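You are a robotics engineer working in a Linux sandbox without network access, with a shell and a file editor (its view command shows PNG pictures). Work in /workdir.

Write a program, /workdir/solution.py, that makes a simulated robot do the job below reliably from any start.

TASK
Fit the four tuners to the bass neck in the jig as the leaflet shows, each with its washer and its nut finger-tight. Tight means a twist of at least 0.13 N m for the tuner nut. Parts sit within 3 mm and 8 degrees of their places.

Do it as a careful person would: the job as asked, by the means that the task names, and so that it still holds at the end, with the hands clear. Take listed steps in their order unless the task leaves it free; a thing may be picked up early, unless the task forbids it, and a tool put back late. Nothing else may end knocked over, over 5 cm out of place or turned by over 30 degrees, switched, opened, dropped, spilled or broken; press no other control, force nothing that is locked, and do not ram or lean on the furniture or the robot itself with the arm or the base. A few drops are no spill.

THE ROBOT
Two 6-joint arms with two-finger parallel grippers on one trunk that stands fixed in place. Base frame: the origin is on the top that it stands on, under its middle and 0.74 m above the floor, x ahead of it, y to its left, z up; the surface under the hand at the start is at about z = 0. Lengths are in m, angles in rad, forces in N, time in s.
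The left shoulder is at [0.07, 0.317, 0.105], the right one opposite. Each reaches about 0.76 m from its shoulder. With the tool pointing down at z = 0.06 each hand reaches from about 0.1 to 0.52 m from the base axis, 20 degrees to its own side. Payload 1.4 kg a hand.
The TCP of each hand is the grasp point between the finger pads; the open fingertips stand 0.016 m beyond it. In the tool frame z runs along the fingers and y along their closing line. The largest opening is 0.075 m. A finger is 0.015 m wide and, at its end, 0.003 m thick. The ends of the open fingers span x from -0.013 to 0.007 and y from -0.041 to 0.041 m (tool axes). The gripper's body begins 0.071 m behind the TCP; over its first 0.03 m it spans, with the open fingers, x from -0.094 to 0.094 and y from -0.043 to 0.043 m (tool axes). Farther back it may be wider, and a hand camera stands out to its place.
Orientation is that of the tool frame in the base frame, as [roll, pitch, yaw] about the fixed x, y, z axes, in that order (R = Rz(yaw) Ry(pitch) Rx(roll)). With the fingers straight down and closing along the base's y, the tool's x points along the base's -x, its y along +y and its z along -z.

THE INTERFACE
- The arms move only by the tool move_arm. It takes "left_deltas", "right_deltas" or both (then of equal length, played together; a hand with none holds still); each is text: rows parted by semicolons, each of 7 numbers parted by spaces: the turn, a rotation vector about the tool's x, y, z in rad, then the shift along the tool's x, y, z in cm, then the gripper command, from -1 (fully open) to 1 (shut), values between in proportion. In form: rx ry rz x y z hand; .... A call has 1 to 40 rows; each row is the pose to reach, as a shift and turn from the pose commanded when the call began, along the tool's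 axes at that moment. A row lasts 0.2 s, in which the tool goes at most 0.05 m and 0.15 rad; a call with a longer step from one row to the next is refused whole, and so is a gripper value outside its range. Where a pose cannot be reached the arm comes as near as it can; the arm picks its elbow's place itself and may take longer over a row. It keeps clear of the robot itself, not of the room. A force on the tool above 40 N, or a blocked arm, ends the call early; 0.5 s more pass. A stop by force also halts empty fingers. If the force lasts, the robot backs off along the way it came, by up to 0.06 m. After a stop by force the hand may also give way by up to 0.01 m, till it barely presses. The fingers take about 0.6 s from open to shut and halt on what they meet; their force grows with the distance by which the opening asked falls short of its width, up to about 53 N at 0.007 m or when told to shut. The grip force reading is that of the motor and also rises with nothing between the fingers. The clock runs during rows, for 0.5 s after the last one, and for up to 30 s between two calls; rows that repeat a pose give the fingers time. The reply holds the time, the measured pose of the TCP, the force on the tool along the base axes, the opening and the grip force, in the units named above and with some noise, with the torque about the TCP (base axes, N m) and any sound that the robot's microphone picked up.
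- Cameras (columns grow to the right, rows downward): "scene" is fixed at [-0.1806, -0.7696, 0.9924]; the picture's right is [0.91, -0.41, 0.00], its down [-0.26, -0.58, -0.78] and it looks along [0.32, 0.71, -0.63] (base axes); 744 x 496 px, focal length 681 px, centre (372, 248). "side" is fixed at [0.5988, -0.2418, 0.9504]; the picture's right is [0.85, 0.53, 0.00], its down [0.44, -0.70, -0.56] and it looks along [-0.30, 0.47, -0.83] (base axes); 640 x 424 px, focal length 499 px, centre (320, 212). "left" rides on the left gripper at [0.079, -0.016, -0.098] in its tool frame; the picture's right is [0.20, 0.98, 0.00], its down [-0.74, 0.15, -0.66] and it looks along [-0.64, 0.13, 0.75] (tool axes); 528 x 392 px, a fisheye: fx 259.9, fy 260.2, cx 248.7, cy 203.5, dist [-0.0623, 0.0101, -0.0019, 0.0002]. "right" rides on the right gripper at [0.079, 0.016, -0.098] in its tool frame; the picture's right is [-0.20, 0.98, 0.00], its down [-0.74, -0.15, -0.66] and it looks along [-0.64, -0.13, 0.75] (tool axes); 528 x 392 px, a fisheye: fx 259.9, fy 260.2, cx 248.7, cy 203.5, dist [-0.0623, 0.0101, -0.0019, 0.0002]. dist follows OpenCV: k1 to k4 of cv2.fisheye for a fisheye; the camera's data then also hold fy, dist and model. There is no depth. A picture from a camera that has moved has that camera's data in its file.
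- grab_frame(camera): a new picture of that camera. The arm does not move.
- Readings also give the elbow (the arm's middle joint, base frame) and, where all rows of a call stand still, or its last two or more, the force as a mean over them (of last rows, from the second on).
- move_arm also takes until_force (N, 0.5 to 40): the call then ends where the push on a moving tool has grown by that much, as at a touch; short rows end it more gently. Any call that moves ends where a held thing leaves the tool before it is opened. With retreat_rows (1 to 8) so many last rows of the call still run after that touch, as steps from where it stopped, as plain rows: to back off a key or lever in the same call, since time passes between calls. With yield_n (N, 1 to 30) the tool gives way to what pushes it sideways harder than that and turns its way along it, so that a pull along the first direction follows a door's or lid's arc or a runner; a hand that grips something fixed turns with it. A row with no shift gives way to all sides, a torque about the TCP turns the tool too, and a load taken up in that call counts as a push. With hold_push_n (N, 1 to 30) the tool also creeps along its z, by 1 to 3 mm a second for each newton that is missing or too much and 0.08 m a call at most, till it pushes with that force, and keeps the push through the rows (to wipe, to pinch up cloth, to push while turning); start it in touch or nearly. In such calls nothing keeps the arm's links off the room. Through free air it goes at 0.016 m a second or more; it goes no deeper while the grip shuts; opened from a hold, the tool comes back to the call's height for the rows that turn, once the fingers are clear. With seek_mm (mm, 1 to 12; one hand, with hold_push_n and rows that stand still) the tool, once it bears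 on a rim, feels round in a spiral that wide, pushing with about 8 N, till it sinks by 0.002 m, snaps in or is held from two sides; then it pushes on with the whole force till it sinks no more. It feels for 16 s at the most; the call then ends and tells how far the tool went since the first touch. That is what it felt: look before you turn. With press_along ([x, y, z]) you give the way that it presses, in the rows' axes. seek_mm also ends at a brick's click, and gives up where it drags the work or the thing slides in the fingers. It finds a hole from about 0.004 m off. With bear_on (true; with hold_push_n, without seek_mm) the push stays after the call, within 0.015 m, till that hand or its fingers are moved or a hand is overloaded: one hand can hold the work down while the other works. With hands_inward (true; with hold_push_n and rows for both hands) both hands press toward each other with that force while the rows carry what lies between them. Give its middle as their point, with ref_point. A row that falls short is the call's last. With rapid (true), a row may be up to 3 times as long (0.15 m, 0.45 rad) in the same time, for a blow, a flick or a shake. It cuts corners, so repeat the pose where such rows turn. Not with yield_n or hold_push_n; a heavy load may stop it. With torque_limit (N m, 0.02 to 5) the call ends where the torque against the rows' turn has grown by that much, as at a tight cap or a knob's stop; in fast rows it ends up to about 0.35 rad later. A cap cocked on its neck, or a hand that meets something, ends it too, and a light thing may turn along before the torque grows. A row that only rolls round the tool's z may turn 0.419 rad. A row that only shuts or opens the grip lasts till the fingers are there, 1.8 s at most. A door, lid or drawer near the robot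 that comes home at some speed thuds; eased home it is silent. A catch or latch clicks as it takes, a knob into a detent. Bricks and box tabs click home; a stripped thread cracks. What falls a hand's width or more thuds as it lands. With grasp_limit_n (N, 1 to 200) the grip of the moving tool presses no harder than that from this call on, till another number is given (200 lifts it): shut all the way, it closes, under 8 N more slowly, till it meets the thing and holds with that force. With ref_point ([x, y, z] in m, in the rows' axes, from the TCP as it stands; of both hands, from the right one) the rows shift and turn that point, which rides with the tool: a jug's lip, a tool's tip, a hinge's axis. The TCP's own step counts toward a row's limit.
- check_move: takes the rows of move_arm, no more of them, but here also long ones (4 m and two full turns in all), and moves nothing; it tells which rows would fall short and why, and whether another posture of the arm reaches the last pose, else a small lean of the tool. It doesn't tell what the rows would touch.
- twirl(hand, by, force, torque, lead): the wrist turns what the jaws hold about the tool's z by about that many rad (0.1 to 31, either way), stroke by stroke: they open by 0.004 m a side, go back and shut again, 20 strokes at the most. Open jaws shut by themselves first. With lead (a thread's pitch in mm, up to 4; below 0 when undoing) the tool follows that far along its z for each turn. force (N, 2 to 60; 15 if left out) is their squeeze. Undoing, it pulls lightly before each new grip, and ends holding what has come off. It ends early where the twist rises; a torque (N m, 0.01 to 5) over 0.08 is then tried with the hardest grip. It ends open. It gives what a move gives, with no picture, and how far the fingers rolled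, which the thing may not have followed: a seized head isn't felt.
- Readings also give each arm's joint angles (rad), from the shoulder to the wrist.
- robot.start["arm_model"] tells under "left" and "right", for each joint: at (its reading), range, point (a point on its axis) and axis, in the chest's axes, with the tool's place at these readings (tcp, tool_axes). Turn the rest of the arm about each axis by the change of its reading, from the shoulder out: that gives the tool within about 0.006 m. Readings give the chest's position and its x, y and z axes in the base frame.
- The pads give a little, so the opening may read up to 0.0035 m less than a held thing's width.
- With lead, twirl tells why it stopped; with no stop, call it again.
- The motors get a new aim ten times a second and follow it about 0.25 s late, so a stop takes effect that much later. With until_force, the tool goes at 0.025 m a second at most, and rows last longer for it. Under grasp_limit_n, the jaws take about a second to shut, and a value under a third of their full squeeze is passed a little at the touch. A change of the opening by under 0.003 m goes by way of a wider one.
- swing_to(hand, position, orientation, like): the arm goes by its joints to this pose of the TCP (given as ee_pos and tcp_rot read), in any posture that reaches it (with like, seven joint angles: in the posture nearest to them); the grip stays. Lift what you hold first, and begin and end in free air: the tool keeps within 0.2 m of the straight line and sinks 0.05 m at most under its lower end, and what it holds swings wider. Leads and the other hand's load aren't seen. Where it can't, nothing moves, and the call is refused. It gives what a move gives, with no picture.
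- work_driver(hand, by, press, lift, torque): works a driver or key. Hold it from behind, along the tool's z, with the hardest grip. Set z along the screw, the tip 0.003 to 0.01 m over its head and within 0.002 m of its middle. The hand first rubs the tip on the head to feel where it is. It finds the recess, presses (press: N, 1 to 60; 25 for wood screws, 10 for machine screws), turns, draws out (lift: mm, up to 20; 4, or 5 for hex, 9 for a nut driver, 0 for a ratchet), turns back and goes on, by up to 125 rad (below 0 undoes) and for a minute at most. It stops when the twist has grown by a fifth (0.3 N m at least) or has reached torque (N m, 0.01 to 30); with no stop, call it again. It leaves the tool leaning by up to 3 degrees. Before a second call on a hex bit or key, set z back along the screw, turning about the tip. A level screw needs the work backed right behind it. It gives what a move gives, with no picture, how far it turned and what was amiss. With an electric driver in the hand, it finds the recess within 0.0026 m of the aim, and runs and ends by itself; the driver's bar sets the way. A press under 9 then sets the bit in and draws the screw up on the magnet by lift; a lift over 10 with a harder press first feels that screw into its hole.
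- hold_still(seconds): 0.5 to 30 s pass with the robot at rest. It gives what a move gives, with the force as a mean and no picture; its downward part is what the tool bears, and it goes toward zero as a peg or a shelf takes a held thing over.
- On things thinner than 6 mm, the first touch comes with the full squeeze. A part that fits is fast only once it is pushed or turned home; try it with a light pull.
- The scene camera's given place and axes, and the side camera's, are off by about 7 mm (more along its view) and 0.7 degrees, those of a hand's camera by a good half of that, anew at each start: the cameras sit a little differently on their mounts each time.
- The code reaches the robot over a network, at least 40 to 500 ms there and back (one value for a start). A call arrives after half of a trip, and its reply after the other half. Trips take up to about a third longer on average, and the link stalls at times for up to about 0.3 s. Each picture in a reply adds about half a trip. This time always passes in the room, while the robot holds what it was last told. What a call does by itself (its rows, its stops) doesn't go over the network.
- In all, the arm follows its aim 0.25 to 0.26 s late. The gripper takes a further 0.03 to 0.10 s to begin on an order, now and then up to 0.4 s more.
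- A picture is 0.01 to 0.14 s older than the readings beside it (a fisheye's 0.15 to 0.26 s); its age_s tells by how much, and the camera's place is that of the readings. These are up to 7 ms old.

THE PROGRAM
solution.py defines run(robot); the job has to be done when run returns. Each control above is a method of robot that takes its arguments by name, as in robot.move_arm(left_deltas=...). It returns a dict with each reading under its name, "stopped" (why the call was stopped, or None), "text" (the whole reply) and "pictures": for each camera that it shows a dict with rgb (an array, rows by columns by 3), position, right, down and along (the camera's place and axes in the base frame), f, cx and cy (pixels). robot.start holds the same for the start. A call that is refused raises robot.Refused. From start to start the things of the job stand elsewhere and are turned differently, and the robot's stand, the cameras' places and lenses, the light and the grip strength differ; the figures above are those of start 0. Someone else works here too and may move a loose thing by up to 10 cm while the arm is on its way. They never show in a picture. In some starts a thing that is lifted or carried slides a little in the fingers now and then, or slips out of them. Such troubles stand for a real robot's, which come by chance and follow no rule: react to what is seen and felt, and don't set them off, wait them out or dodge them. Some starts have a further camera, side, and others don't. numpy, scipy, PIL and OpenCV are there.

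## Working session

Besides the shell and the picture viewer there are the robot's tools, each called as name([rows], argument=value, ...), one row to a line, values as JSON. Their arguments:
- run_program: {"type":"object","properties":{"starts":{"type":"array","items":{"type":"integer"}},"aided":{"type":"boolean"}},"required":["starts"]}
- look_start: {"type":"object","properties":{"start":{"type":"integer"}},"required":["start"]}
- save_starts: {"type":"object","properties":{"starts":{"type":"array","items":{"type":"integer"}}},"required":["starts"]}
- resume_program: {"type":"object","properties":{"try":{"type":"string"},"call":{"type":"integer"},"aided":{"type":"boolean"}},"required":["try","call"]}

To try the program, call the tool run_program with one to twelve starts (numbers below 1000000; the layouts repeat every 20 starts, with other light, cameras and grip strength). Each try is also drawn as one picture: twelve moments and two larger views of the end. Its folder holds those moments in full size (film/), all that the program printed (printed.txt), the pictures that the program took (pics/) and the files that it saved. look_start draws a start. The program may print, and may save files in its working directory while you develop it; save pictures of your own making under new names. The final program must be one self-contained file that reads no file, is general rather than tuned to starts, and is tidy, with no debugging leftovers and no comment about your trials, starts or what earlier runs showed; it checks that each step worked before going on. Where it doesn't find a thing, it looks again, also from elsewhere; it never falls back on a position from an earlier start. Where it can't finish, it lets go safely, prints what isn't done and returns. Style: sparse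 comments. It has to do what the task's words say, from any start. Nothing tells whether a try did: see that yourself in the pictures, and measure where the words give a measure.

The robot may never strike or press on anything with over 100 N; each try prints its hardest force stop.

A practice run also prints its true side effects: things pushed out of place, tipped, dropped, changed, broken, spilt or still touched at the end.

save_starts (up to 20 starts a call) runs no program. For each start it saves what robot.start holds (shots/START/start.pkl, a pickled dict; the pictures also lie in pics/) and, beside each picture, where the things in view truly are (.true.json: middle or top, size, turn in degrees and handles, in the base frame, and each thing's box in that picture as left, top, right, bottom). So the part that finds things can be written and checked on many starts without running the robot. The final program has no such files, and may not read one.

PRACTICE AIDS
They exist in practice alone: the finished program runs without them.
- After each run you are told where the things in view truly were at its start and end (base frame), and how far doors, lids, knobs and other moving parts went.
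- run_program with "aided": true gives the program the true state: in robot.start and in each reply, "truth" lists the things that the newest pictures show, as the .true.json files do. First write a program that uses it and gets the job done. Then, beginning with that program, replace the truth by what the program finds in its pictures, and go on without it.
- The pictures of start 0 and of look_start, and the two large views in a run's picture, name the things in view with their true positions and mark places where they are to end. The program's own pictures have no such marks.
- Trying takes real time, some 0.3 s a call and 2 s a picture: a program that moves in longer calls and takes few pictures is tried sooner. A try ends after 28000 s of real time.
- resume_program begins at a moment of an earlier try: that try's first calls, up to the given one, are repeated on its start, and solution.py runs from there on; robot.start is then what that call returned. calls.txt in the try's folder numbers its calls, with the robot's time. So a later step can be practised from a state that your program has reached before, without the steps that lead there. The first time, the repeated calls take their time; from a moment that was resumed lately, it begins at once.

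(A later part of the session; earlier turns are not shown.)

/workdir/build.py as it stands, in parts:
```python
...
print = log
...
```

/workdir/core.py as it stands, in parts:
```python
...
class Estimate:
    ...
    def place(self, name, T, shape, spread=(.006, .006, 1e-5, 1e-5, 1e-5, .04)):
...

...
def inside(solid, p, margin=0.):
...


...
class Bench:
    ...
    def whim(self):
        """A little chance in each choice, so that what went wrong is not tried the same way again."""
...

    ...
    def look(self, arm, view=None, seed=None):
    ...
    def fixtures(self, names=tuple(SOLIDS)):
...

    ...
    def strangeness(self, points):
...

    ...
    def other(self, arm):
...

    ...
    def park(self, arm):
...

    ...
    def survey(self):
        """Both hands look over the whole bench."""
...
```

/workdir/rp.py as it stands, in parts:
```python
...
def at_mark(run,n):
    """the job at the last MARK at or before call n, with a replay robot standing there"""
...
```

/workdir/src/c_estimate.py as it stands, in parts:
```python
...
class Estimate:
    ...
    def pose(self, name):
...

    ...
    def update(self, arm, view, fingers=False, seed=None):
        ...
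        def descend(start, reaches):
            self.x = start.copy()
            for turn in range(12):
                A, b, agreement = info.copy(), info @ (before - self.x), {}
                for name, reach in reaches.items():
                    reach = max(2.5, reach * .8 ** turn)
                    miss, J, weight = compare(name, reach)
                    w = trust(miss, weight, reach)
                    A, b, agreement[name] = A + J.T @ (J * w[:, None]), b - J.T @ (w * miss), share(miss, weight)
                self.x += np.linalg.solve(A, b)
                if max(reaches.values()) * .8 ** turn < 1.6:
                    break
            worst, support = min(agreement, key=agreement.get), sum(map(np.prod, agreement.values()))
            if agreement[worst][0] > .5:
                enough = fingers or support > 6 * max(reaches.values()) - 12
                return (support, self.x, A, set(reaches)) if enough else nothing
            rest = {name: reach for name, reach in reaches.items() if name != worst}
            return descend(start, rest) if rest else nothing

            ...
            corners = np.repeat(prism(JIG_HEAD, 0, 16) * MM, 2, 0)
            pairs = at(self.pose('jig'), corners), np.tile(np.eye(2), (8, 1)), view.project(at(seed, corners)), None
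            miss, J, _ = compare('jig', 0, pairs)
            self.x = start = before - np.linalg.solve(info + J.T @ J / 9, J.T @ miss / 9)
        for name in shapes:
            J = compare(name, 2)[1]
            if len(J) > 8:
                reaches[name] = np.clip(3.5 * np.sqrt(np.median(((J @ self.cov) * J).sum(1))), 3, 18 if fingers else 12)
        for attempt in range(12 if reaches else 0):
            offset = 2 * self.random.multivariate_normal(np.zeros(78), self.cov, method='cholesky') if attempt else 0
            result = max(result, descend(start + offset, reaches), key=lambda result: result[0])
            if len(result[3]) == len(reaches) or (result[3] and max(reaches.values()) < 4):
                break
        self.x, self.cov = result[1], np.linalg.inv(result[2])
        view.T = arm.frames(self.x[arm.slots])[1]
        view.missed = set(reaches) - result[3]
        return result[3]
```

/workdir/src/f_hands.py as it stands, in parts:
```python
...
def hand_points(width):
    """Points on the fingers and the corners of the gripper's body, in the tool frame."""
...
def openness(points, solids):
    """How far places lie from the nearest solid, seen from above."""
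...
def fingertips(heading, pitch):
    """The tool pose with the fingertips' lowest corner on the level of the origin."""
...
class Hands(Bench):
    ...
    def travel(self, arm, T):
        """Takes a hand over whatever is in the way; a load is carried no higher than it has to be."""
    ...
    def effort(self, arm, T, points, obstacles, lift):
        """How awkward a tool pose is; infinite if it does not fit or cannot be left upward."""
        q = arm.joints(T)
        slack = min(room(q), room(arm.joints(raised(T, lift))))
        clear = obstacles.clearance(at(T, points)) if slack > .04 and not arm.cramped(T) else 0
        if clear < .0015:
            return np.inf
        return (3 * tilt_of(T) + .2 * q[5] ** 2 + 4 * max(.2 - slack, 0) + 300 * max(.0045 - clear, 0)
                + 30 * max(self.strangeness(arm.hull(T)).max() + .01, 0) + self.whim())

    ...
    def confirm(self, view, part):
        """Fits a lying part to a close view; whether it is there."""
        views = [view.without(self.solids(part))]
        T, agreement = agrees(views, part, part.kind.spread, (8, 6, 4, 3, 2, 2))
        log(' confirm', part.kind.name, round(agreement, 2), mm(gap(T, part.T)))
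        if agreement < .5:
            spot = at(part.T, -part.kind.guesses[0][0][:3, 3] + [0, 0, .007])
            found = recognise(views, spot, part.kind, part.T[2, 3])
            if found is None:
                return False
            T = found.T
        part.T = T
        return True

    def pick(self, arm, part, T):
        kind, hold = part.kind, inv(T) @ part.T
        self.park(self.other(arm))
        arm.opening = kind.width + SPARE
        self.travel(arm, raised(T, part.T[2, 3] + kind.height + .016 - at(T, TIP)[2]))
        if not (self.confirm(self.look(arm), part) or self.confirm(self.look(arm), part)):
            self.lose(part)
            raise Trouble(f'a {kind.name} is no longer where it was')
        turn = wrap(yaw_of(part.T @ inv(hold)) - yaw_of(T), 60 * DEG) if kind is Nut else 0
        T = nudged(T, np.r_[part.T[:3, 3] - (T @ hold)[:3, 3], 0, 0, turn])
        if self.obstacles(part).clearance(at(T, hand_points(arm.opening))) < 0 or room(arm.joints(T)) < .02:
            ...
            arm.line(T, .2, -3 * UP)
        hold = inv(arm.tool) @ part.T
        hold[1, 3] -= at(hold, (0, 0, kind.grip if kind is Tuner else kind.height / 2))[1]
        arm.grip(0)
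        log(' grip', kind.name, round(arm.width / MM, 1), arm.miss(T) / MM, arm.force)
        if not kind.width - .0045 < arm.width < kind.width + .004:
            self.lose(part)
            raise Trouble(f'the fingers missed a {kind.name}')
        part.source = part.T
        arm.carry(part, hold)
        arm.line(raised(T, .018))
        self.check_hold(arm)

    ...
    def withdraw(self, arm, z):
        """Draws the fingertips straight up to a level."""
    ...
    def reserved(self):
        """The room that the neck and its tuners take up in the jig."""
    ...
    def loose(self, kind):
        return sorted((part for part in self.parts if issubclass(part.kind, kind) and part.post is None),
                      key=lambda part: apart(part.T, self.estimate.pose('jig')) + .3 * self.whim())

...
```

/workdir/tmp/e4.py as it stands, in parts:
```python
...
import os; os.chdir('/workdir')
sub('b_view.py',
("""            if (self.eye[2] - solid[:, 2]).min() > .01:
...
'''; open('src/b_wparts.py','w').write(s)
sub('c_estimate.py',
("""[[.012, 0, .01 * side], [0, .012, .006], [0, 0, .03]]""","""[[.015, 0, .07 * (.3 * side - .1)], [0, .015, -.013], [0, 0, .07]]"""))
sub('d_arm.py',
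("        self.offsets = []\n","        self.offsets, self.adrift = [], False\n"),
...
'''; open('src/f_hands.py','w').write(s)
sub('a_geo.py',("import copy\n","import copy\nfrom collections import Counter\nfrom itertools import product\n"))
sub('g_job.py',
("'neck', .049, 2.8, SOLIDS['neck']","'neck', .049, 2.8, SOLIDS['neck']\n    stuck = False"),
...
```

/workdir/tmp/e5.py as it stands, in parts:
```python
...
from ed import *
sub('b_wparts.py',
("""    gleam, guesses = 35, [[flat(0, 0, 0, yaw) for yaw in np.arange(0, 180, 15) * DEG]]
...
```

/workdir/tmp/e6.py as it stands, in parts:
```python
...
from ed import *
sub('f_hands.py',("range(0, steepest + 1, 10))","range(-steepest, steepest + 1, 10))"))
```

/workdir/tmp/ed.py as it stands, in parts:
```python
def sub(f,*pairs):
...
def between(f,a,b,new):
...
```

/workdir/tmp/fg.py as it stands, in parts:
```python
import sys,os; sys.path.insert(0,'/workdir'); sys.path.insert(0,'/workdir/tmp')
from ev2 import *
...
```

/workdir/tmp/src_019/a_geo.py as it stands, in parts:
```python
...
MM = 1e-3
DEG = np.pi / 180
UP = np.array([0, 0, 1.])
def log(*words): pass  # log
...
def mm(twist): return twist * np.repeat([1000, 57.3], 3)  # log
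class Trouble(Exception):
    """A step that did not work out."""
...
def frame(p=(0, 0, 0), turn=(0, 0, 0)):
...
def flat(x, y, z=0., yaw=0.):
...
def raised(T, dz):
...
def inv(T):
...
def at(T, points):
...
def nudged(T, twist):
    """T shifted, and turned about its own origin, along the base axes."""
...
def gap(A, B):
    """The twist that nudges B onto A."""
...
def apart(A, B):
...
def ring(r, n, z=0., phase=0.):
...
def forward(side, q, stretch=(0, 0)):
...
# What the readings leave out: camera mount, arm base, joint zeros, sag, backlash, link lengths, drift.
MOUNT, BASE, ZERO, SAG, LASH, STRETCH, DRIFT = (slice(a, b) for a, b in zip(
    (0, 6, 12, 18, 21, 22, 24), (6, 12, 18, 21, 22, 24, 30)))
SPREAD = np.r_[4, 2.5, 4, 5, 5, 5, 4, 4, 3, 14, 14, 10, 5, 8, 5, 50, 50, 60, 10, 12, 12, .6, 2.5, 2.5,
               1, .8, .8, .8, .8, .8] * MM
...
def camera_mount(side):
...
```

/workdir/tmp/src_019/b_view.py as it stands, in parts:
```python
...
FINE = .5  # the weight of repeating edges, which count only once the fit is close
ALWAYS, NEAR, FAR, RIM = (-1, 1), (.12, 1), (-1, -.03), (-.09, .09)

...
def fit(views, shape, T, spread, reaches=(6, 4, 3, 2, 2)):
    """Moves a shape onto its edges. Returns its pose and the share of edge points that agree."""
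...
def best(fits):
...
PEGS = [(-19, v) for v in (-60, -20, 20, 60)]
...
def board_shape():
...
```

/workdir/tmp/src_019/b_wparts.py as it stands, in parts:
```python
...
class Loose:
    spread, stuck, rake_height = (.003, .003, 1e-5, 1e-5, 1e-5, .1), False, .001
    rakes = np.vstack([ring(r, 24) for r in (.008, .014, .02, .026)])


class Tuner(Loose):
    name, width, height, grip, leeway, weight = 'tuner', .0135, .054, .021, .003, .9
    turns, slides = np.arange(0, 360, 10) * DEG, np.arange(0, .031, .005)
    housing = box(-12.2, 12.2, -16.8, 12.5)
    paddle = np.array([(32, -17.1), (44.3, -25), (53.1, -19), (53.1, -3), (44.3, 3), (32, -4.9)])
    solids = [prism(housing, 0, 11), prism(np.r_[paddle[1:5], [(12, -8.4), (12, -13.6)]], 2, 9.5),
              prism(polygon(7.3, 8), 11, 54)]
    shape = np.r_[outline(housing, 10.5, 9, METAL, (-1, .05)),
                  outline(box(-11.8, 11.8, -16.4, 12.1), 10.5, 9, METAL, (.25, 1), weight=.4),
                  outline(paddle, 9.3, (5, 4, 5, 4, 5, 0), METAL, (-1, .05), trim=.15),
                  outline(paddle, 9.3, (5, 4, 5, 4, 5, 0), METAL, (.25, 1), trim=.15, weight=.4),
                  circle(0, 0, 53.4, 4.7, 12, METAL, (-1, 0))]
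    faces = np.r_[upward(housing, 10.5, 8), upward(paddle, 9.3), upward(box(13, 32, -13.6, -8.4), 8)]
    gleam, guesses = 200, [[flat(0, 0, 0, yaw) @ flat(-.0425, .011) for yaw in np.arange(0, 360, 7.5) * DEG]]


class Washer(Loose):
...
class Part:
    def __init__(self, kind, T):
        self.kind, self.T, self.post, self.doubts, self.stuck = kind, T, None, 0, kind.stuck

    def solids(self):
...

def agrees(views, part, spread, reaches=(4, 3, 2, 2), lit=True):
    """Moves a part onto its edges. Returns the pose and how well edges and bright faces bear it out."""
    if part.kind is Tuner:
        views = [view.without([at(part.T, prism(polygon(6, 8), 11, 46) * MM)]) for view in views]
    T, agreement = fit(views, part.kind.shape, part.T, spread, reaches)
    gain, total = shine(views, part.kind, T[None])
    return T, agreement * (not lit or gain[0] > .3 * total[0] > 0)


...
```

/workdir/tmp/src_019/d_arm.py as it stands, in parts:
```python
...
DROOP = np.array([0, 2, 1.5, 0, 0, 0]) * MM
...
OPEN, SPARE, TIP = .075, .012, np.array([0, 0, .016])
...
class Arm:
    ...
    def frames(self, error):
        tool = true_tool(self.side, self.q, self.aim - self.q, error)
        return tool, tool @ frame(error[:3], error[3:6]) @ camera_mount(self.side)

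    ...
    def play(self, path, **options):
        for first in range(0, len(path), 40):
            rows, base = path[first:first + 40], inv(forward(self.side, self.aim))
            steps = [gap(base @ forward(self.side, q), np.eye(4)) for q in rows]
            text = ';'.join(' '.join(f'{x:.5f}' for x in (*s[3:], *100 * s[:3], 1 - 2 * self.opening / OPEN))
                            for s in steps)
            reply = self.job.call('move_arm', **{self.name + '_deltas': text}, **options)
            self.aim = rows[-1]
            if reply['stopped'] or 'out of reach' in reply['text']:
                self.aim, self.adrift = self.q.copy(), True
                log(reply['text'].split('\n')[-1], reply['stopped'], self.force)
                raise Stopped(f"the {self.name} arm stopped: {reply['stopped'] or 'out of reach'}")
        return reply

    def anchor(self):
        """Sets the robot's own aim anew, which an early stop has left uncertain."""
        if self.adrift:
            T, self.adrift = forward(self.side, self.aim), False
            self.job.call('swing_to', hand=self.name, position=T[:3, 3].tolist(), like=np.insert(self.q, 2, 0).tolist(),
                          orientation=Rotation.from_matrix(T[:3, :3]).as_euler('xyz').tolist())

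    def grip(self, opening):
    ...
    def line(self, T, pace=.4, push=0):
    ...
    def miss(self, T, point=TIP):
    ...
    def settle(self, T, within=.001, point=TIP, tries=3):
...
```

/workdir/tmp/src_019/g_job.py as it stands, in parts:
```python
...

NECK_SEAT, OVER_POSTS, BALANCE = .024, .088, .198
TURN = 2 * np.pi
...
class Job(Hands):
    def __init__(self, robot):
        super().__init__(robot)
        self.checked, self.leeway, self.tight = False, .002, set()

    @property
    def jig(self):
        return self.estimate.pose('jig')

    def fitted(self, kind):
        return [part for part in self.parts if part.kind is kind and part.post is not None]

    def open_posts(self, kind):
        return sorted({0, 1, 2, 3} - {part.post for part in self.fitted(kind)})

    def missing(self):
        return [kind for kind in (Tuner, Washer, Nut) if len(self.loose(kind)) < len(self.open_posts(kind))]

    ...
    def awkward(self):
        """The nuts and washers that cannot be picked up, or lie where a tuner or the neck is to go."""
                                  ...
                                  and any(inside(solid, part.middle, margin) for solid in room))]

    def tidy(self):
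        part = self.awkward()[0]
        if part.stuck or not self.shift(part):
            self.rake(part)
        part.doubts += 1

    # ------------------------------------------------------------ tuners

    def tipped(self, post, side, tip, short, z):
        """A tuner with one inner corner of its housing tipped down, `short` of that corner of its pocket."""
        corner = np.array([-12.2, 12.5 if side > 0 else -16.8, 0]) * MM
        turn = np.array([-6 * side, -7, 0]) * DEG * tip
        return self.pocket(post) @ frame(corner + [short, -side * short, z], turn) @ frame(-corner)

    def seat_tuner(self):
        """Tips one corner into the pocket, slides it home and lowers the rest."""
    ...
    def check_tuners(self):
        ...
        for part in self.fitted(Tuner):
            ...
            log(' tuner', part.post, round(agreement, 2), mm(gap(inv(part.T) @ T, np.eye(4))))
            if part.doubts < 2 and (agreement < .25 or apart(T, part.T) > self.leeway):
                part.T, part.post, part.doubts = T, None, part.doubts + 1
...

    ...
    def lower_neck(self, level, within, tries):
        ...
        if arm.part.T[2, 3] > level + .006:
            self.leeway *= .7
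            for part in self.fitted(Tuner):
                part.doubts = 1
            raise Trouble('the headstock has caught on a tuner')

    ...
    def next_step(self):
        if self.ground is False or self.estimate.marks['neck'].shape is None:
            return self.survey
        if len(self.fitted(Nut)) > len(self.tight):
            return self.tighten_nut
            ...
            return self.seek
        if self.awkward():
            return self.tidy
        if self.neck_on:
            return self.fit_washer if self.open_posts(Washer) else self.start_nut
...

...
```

```bash
cd /workdir; export OMP_NUM_THREADS=1 OPENBLAS_NUM_THREADS=1; cat > tmp/e20.py <<'E'
import sys; sys.path.insert(0,'/workdir/tmp')
from ed import *
sub('a_geo.py',
 ("""MOUNT, BASE, ZERO, SAG, LASH, STRETCH, DRIFT = (slice(a, b) for a, b in zip(
    (0, 6, 12, 18, 21, 22, 24), (6, 12, 18, 21, 22, 24, 30)))
SPREAD = np.r_[4, 2.5, 4, 5,""","""BASE, ZERO, SAG, LASH, STRETCH, DRIFT = map(slice, (6, 12, 18, 21, 22, 24), (12, 18, 21, 22, 24, 30))
SPREAD = np.r_[2.7, 2.7, 5.5, 5,"""))
sub('b_view.py',("ALWAYS, NEAR, FAR, RIM = (-1, 1), (.12, 1), (-1, -.03), (-.09, .09)","ALWAYS, NEAR, FAR = (-1, 1), (.12, 1), (-1, -.03)"))
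sub('d_arm.py',
 ("return tool, tool @ frame(error[:3], error[3:6]) @ camera_mount(self.side)","return tool, tool @ camera_mount(self.side) @ frame(error[:3], error[3:6])"),
 ("""                self.aim, self.adrift = self.q.copy(), True
""","""                for arm in self.job.arms:
                    arm.aim, arm.adrift = arm.q.copy(), True
"""),
 ("""            T, self.adrift = forward(self.side, self.aim), False
""","""            T, self.adrift, self.droop = forward(self.side, self.aim), False, DROOP
"""))
sub('c_estimate.py',
 ("if agreement[worst][0] > .5:","if agreement[worst][0] > (.75 if fingers else .5):"),
 ("for attempt in range(12 if reaches else 0):","for attempt in range((40 if fingers else 12) if reaches else 0):"))
sub('b_wparts.py',
 ("""    spread, stuck, rake_height = (.003, .003, 1e-5, 1e-5, 1e-5, .1), False, .001
""","""    spread, insets, stuck, rake_height = (.003, .003, 1e-5, 1e-5, 1e-5, .1), (0,), False, .001
"""),
 ("""    turns, slides = np.arange(0, 360, 10) * DEG, np.arange(0, .031, .005)
""","""    turns, slides, insets = np.arange(0, 360, 10) * DEG, np.arange(0, .031, .005), (0, .0007, .0014)
"""),
 ("""def agrees(views""",'''def shrunk(shape, inset):
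    """Rounded edges make an outline look smaller in some lights."""
    shape, low = shape.copy(), shape[:, 2] < .02
    shape[low, :3] += inset * (.3 * UP - shape[low, 6:9])
    return shape


def agrees(views'''),
 ("    T, agreement = fit(views, part.kind.shape, part.T, spread, reaches)\n",
  "    T, agreement = best(fit(views, shrunk(part.kind.shape, inset), part.T, spread, reaches)\n                        for inset in part.kind.insets)\n"),
 ("self.kind, self.T, self.post, self.doubts, self.stuck = kind, T, None, 0, kind.stuck","self.kind, self.T, self.stuck = kind, T, kind.stuck\n        self.post, self.doubts, self.tries = None, 0, 0"))
sub('f_hands.py',
 ("+ 30 * max(self.strangeness","+ 60 * max(self.strangeness"),
 ("""            if found is None:
                return False""","""            if found is None or apart(found.T, part.T) > .012:
                return False"""),
 ("""        kind, hold = part.kind, inv(T) @ part.T
        self.park""","""        kind, hold, part.tries = part.kind, inv(T) @ part.T, part.tries + 1
        if part.tries > 3:
            self.parts.remove(part)
            raise Trouble(f'a {kind.name} cannot be got at')
        self.park"""),
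 ("""        part.source = part.T
""","""        part.source, part.tries = part.T, 0
"""),
 ("key=lambda part: apart(part.T, self.estimate.pose('jig')) + .3 * self.whim())","key=lambda part: apart(part.T, self.estimate.pose('jig')) + .2 * part.tries + .3 * self.whim())"))
sub('g_job.py',
 ("self.checked, self.leeway, self.tight = False, .002, set()","self.checked, self.leeway, self.tight, self.board_places = False, .0016, set(), []"),
 ("if part.doubts < 2 and (agreement < .25 or apart(T, part.T) > self.leeway):","if part.doubts < 3 and (agreement < .5 or apart(T, part.T) > self.leeway):"),
 ("""            self.leeway *= .7
            for part in self.fitted(Tuner):
                part.doubts = 1
""","""            self.leeway *= .75
            for part in self.fitted(Tuner):
                part.doubts = 2
"""),
 ("""    # ------------------------------------------------------------ tuners
""",'''    def key_room(self, board):
        """The room between the tuners' keys and the pegs of a board that stands so."""
        pegs = at(board, np.array([(s * u, v, 0) for u, v in PEGS for s in (1, -1)]) * MM)
        return openness(pegs, self.reserved()).min() - Washer.width / 2

    def drag_board(self):
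        """Draws the peg board by two bare pegs out of the way of the tuners' keys."""
        start, (ground, *pegs) = self.estimate.pose('board'), self.fixtures(['board'])
        self.board_places.append(start)
        riders = [part for part in self.loose(Loose) if inside(ground, part.middle, .012)]
        others = self.fixtures(['jig', 'neck']) + [s for part in self.parts if part not in riders for s in part.solids()]

        def worth(T):
            rims = (at(nudged(start, part * gap(T, start)), board_shape()[:, :3]) for part in (.5, 1))
            free = sum(min(openness(rim, others).min(), -self.strangeness(rim).max(), .005) for rim in rims)
            return min(self.key_room(T), .012) + 2 * free - .1 * apart(T, self.board_places[0])

        goal = max((flat(*shift) @ self.board_places[0] for r in (.02, .028, .036) for shift in ring(r, 24)), key=worth)
        obstacles, points, span = self.obstacles(), hand_points(.052 + SPARE), .052
        effort, arm, grasp = min(((sum(self.effort(arm, T @ grasp, points, obstacles, .04) for T in [start]), arm, grasp)
                                  for arm in self.arms for v in (-.04, 0, .04) for heading in (0, np.pi)
                                  for grasp in [flat(.019, v, .0095) @ fingertips(heading, 0)]), key=lambda option: option[0])
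        log('drag', arm.name, round(effort, 2), mm(gap(goal, start)), self.key_room(goal) / MM, grasp[:3, 3] / MM)
        if effort == np.inf:
            raise Trouble('there is no way to take hold of the peg board')
        self.park(self.other(arm))
        arm.opening = span + SPARE
        self.travel(arm, raised(start @ grasp, .03))
        self.look(arm)
        start = self.estimate.pose('board')
        arm.line(raised(start @ grasp, .008))
        arm.settle(start @ grasp, .0015)
        arm.grip(0)
        log(' grip', arm.width / MM, arm.miss(start @ grasp) / MM, arm.force)
        if abs(arm.width - span) > .005:
            raise Trouble('the fingers missed the pegs')
        self.parts = [part for part in self.parts if part not in riders]
        self.estimate.marks['board'].shape = None
        arm.line(goal @ grasp, .15)
        log(' dragged', arm.miss(goal @ grasp) / MM, arm.force)
        arm.grip(span + SPARE)
        self.withdraw(arm, .05)

    # ------------------------------------------------------------ tuners
'''),
 ("""        if self.ground is False or self.estimate.marks['neck'].shape is None:
            return self.survey
""","""        if self.ground is False or any(self.estimate.marks[name].shape is None for name in ('neck', 'board')):
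            return self.survey
"""),
 ("""        if self.awkward():
            return self.tidy
""","""        if self.open_posts(Tuner) and self.key_room(self.estimate.pose('board')) < .002 and len(self.board_places) < 3:
            return self.drag_board
        if self.awkward():
            return self.tidy
"""))
E
python tmp/e20.py; python build.py; python tmp/fg2.py | awk '/->/ || /^\[/ || /^ \[/ || /5007/'; python tmp/fg.py 33 -1 | grep fingers; X=1 python tmp/ev2.py 33
```

```text
9 left [0.74, 0.91] [-2.1  1.1 -0.3  1.  -0.3  0.6] 0.04s -> [0.78, 0.9] [-2.1  1.1 -0.3  0.9 -0.2  0.5]
5007 right [1.0, 1.0] [-3.   1.7 -4.1  2.3 -0.6  4.8] 0.05s
5007 left [0.78, 1.0] [ 4.7  3.   9.8 -1.1  3.8 -5.3] 0.18s -> [0.79, 1.0] [ 5.2  2.7 10.  -3.5 -0.1 -4.6]
5009 left [0.73, 0.97] [ 0.2  4.9 10.4 -2.4 -0.4  5.8] 0.21s -> [0.73, 1.0] [-0.2  4.6 10.5 -4.2  2.3  5.7]
5013 left [0.77, 1.0] [-0.8  0.8  1.5  0.   0.7  0.5] 0.04s -> [0.79, 1.0] [-0.8  0.7  1.6  0.   0.8  0.1]
[0.6 0.1 0.3 0.5 1.1 0.3] [2.3 2.4 5.2 2.5 1.7 3.2]
[[ 5.7  0.3  4.6]
 [ 0.3  5.7 -0.8]
 [ 4.6 -0.8 27.5]]
[ 0.7  0.5 -0.1  0.2  1.3 -0.2] [2.3 2.3 4.6 2.2 1.6 2.9]
[[ 5.5 -1.6 -0.7]
 [-1.6  5.3  2.6]
 [-0.7  2.6 22.2]]
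1 {'fingers'} 75.1 [ 5.1 -5.7 10.2  2.   3.8 -1.1] [0.8 0.9 0.7 3.3 3.8 2.1] (np.float64(0.9845922097965284), np.float64(76.34483331441879))
22 {'fingers'} 75.1 [ 5.  -5.9 10.2  1.4  4.4 -1.4] [0.5 0.3 0.2 2.7 3.3 1.6] (np.float64(0.9851926029265509), np.float64(78.52054697275162))
33 13s | 1: n75 share 0.939 <.7:2 jump 0.34/0.69 missed 3 | -1: n70 share 0.905 <.7:3 jump 0.33/0.79 missed 4
   x [  1.8   0.4   5.7   2.5   3.1  -3.4  15.8  -3.1  -2.7   3.4 -17.5  -7.8  -2.3   3.2  -5.4  39.4 -46.2 -16.1   1.7  -1.4  24.8  -0.1  -0.3   0.8]
   s [ 0.3  0.1  0.2  0.6  1.5  1.5  0.2  0.2  0.5  1.   1.1  4.7  4.6  2.6  2.8  1.5  0.8  2.1  4.2 10.3  9.1  0.2  0.2  0.3]
   x [  4.8  -6.3  10.8  -3.    7.4  -2.5   7.7  -4.6  -1.   -0.4 -28.4  -3.4   1.5  12.9  -2.9   6.3  28.4 -77.3   1.4  -0.   -1.6   0.1   0.4   1.2]
   s [ 0.2  0.1  0.1  0.4  1.5  1.5  0.2  0.2  0.4  0.7  0.8  4.7  4.6  1.9  2.6  1.3  0.7  2.1  3.2 10.1  7.8  0.2  0.2  0.2]
```

```bash
cd /workdir; export OMP_NUM_THREADS=1 OPENBLAS_NUM_THREADS=1; cat > tmp/e21.py <<'E'
import sys; sys.path.insert(0,'/workdir/tmp')
from ed import *
between('g_job.py','    def drag_board(self):','    # ------------------------------------------------------------ tuners','''    def board_goal(self, riders):
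        """A place near its first one where the peg board is clear of the keys and of everything else."""
        start, home = self.board, self.board_places[0]
        others = self.fixtures(['jig', 'neck']) + [s for part in self.parts if part not in riders for s in part.solids()]

        def worth(T):
            rims = (at(nudged(start, way * gap(T, start)), board_shape()[:, :3]) for way in (.5, 1))
            free = sum(min(openness(rim, others).min(), -self.strangeness(rim).max(), .005) for rim in rims)
            return min(self.key_room(T), .012) + 2 * free - .1 * apart(T, home)

        return max((flat(*shift) @ home for r in (.02, .028, .036) for shift in ring(r, 24)), key=worth)

    def drag_board(self):
        """Draws the peg board by two bare pegs out of the way of the tuners' keys."""
        self.board_places.append(self.board)
        riders = [part for part in self.loose(Loose) if inside(self.fixtures(['board'])[0], part.middle, .012)]
        goal, obstacles, points = self.board_goal(riders), self.obstacles(), hand_points(PEG_SPAN + SPARE)
        grasps = [flat(.019, v, .0095) @ fingertips(heading, 0) for v in (-.04, 0, .04) for heading in (0, np.pi)]
        effort, arm, grasp = min(((self.effort(arm, self.board @ grasp, points, obstacles, .04), arm, grasp)
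                                  for arm in self.arms for grasp in grasps), key=lambda option: option[0])
        log('drag', arm.name, round(effort, 2), mm(gap(goal, self.board)), self.key_room(goal) / MM, grasp[:3, 3] / MM)
        if effort == np.inf:
            raise Trouble('there is no way to take hold of the peg board')
        self.park(self.other(arm))
        arm.opening = PEG_SPAN + SPARE
        self.travel(arm, raised(self.board @ grasp, .03))
        self.look(arm)
        arm.line(raised(self.board @ grasp, .008))
        arm.settle(self.board @ grasp, .0015)
        arm.grip(0)
        log(' grip', arm.width / MM, arm.miss(self.board @ grasp) / MM, arm.force)
        if abs(arm.width - PEG_SPAN) > .005:
            raise Trouble('the fingers missed the pegs')
        self.parts = [part for part in self.parts if part not in riders]
        self.estimate.place('board', goal, None)
        arm.line(goal @ grasp, .15)
        log(' dragged', arm.miss(goal @ grasp) / MM, arm.force)
        arm.grip(PEG_SPAN + SPARE)
        self.withdraw(arm, .05)
        self.survey()

''')
sub('g_job.py',
 ("""any(self.estimate.marks[name].shape is None for name in ('neck', 'board')):""","""self.estimate.marks['neck'].shape is None:"""),
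 ("self.key_room(self.estimate.pose('board')) < .002","self.key_room(self.board) < .002"),
 ("NECK_SEAT, OVER_POSTS, BALANCE = .024, .088, .198","NECK_SEAT, OVER_POSTS, BALANCE, PEG_SPAN = .024, .088, .198, .052"),
 ("""    def fitted(self, kind):""","""    @property
    def board(self):
        return self.estimate.pose('board')

    def fitted(self, kind):"""))
E
python tmp/e21.py; python build.py; python tmp/lint.py; python - <<'E'
import sys,re; sys.path.insert(0,'/workdir')
from rp import *
b=at_mark('019_start32',33); b.board_places=[b.board]
for p in b.parts: p.tries=0
riders=[part for part in b.loose(Loose) if inside(b.fixtures(['board'])[0], part.middle, .012)]
g=b.board_goal(riders); print(len(riders),mm(gap(g,b.board)),b.key_room(g)/MM,b.key_room(b.board)/MM)
obstacles, points=b.obstacles(), hand_points(PEG_SPAN + SPARE)
print([round(b.effort(arm,b.board@flat(.019, v, .0095) @ fingertips(heading, 0),points,obstacles,.04),2) for arm in b.arms for v in (-.04,0,.04) for heading in (0,np.pi)])
E
python build.py dev
```

```text
undefined set()
attrs ['Refused', 'add', 'append', 'argmax', 'as_euler', 'as_matrix', 'as_rotvec', 'astype', 'default_rng', 'get', 'grab_frame', 'items', 'join', 'multivariate_normal', 'pop', 'ravel', 'remove', 'reshape', 'solve', 'sort', 'split', 'tolist', 'transpose', 'values']
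unused ['_', 'brown', 'rose', 'run', 'words']
undefined set()
attrs ['Refused', 'add', 'append', 'argmax', 'as_euler', 'as_matrix', 'as_rotvec', 'astype', 'default_rng', 'get', 'grab_frame', 'items', 'join', 'multivariate_normal', 'pop', 'ravel', 'remove', 'reshape', 'solve', 'sort', 'tolist', 'transpose', 'values']
unused ['_', 'brown', 'rose', 'run']
1878 lines; longest 129
5 [36.  0.  0.  0.  0.  0.] 16.233219367545026 -16.450575491152854
[0.06, inf, 0.08, inf, inf, inf, inf, inf, inf, inf, inf, inf]
```

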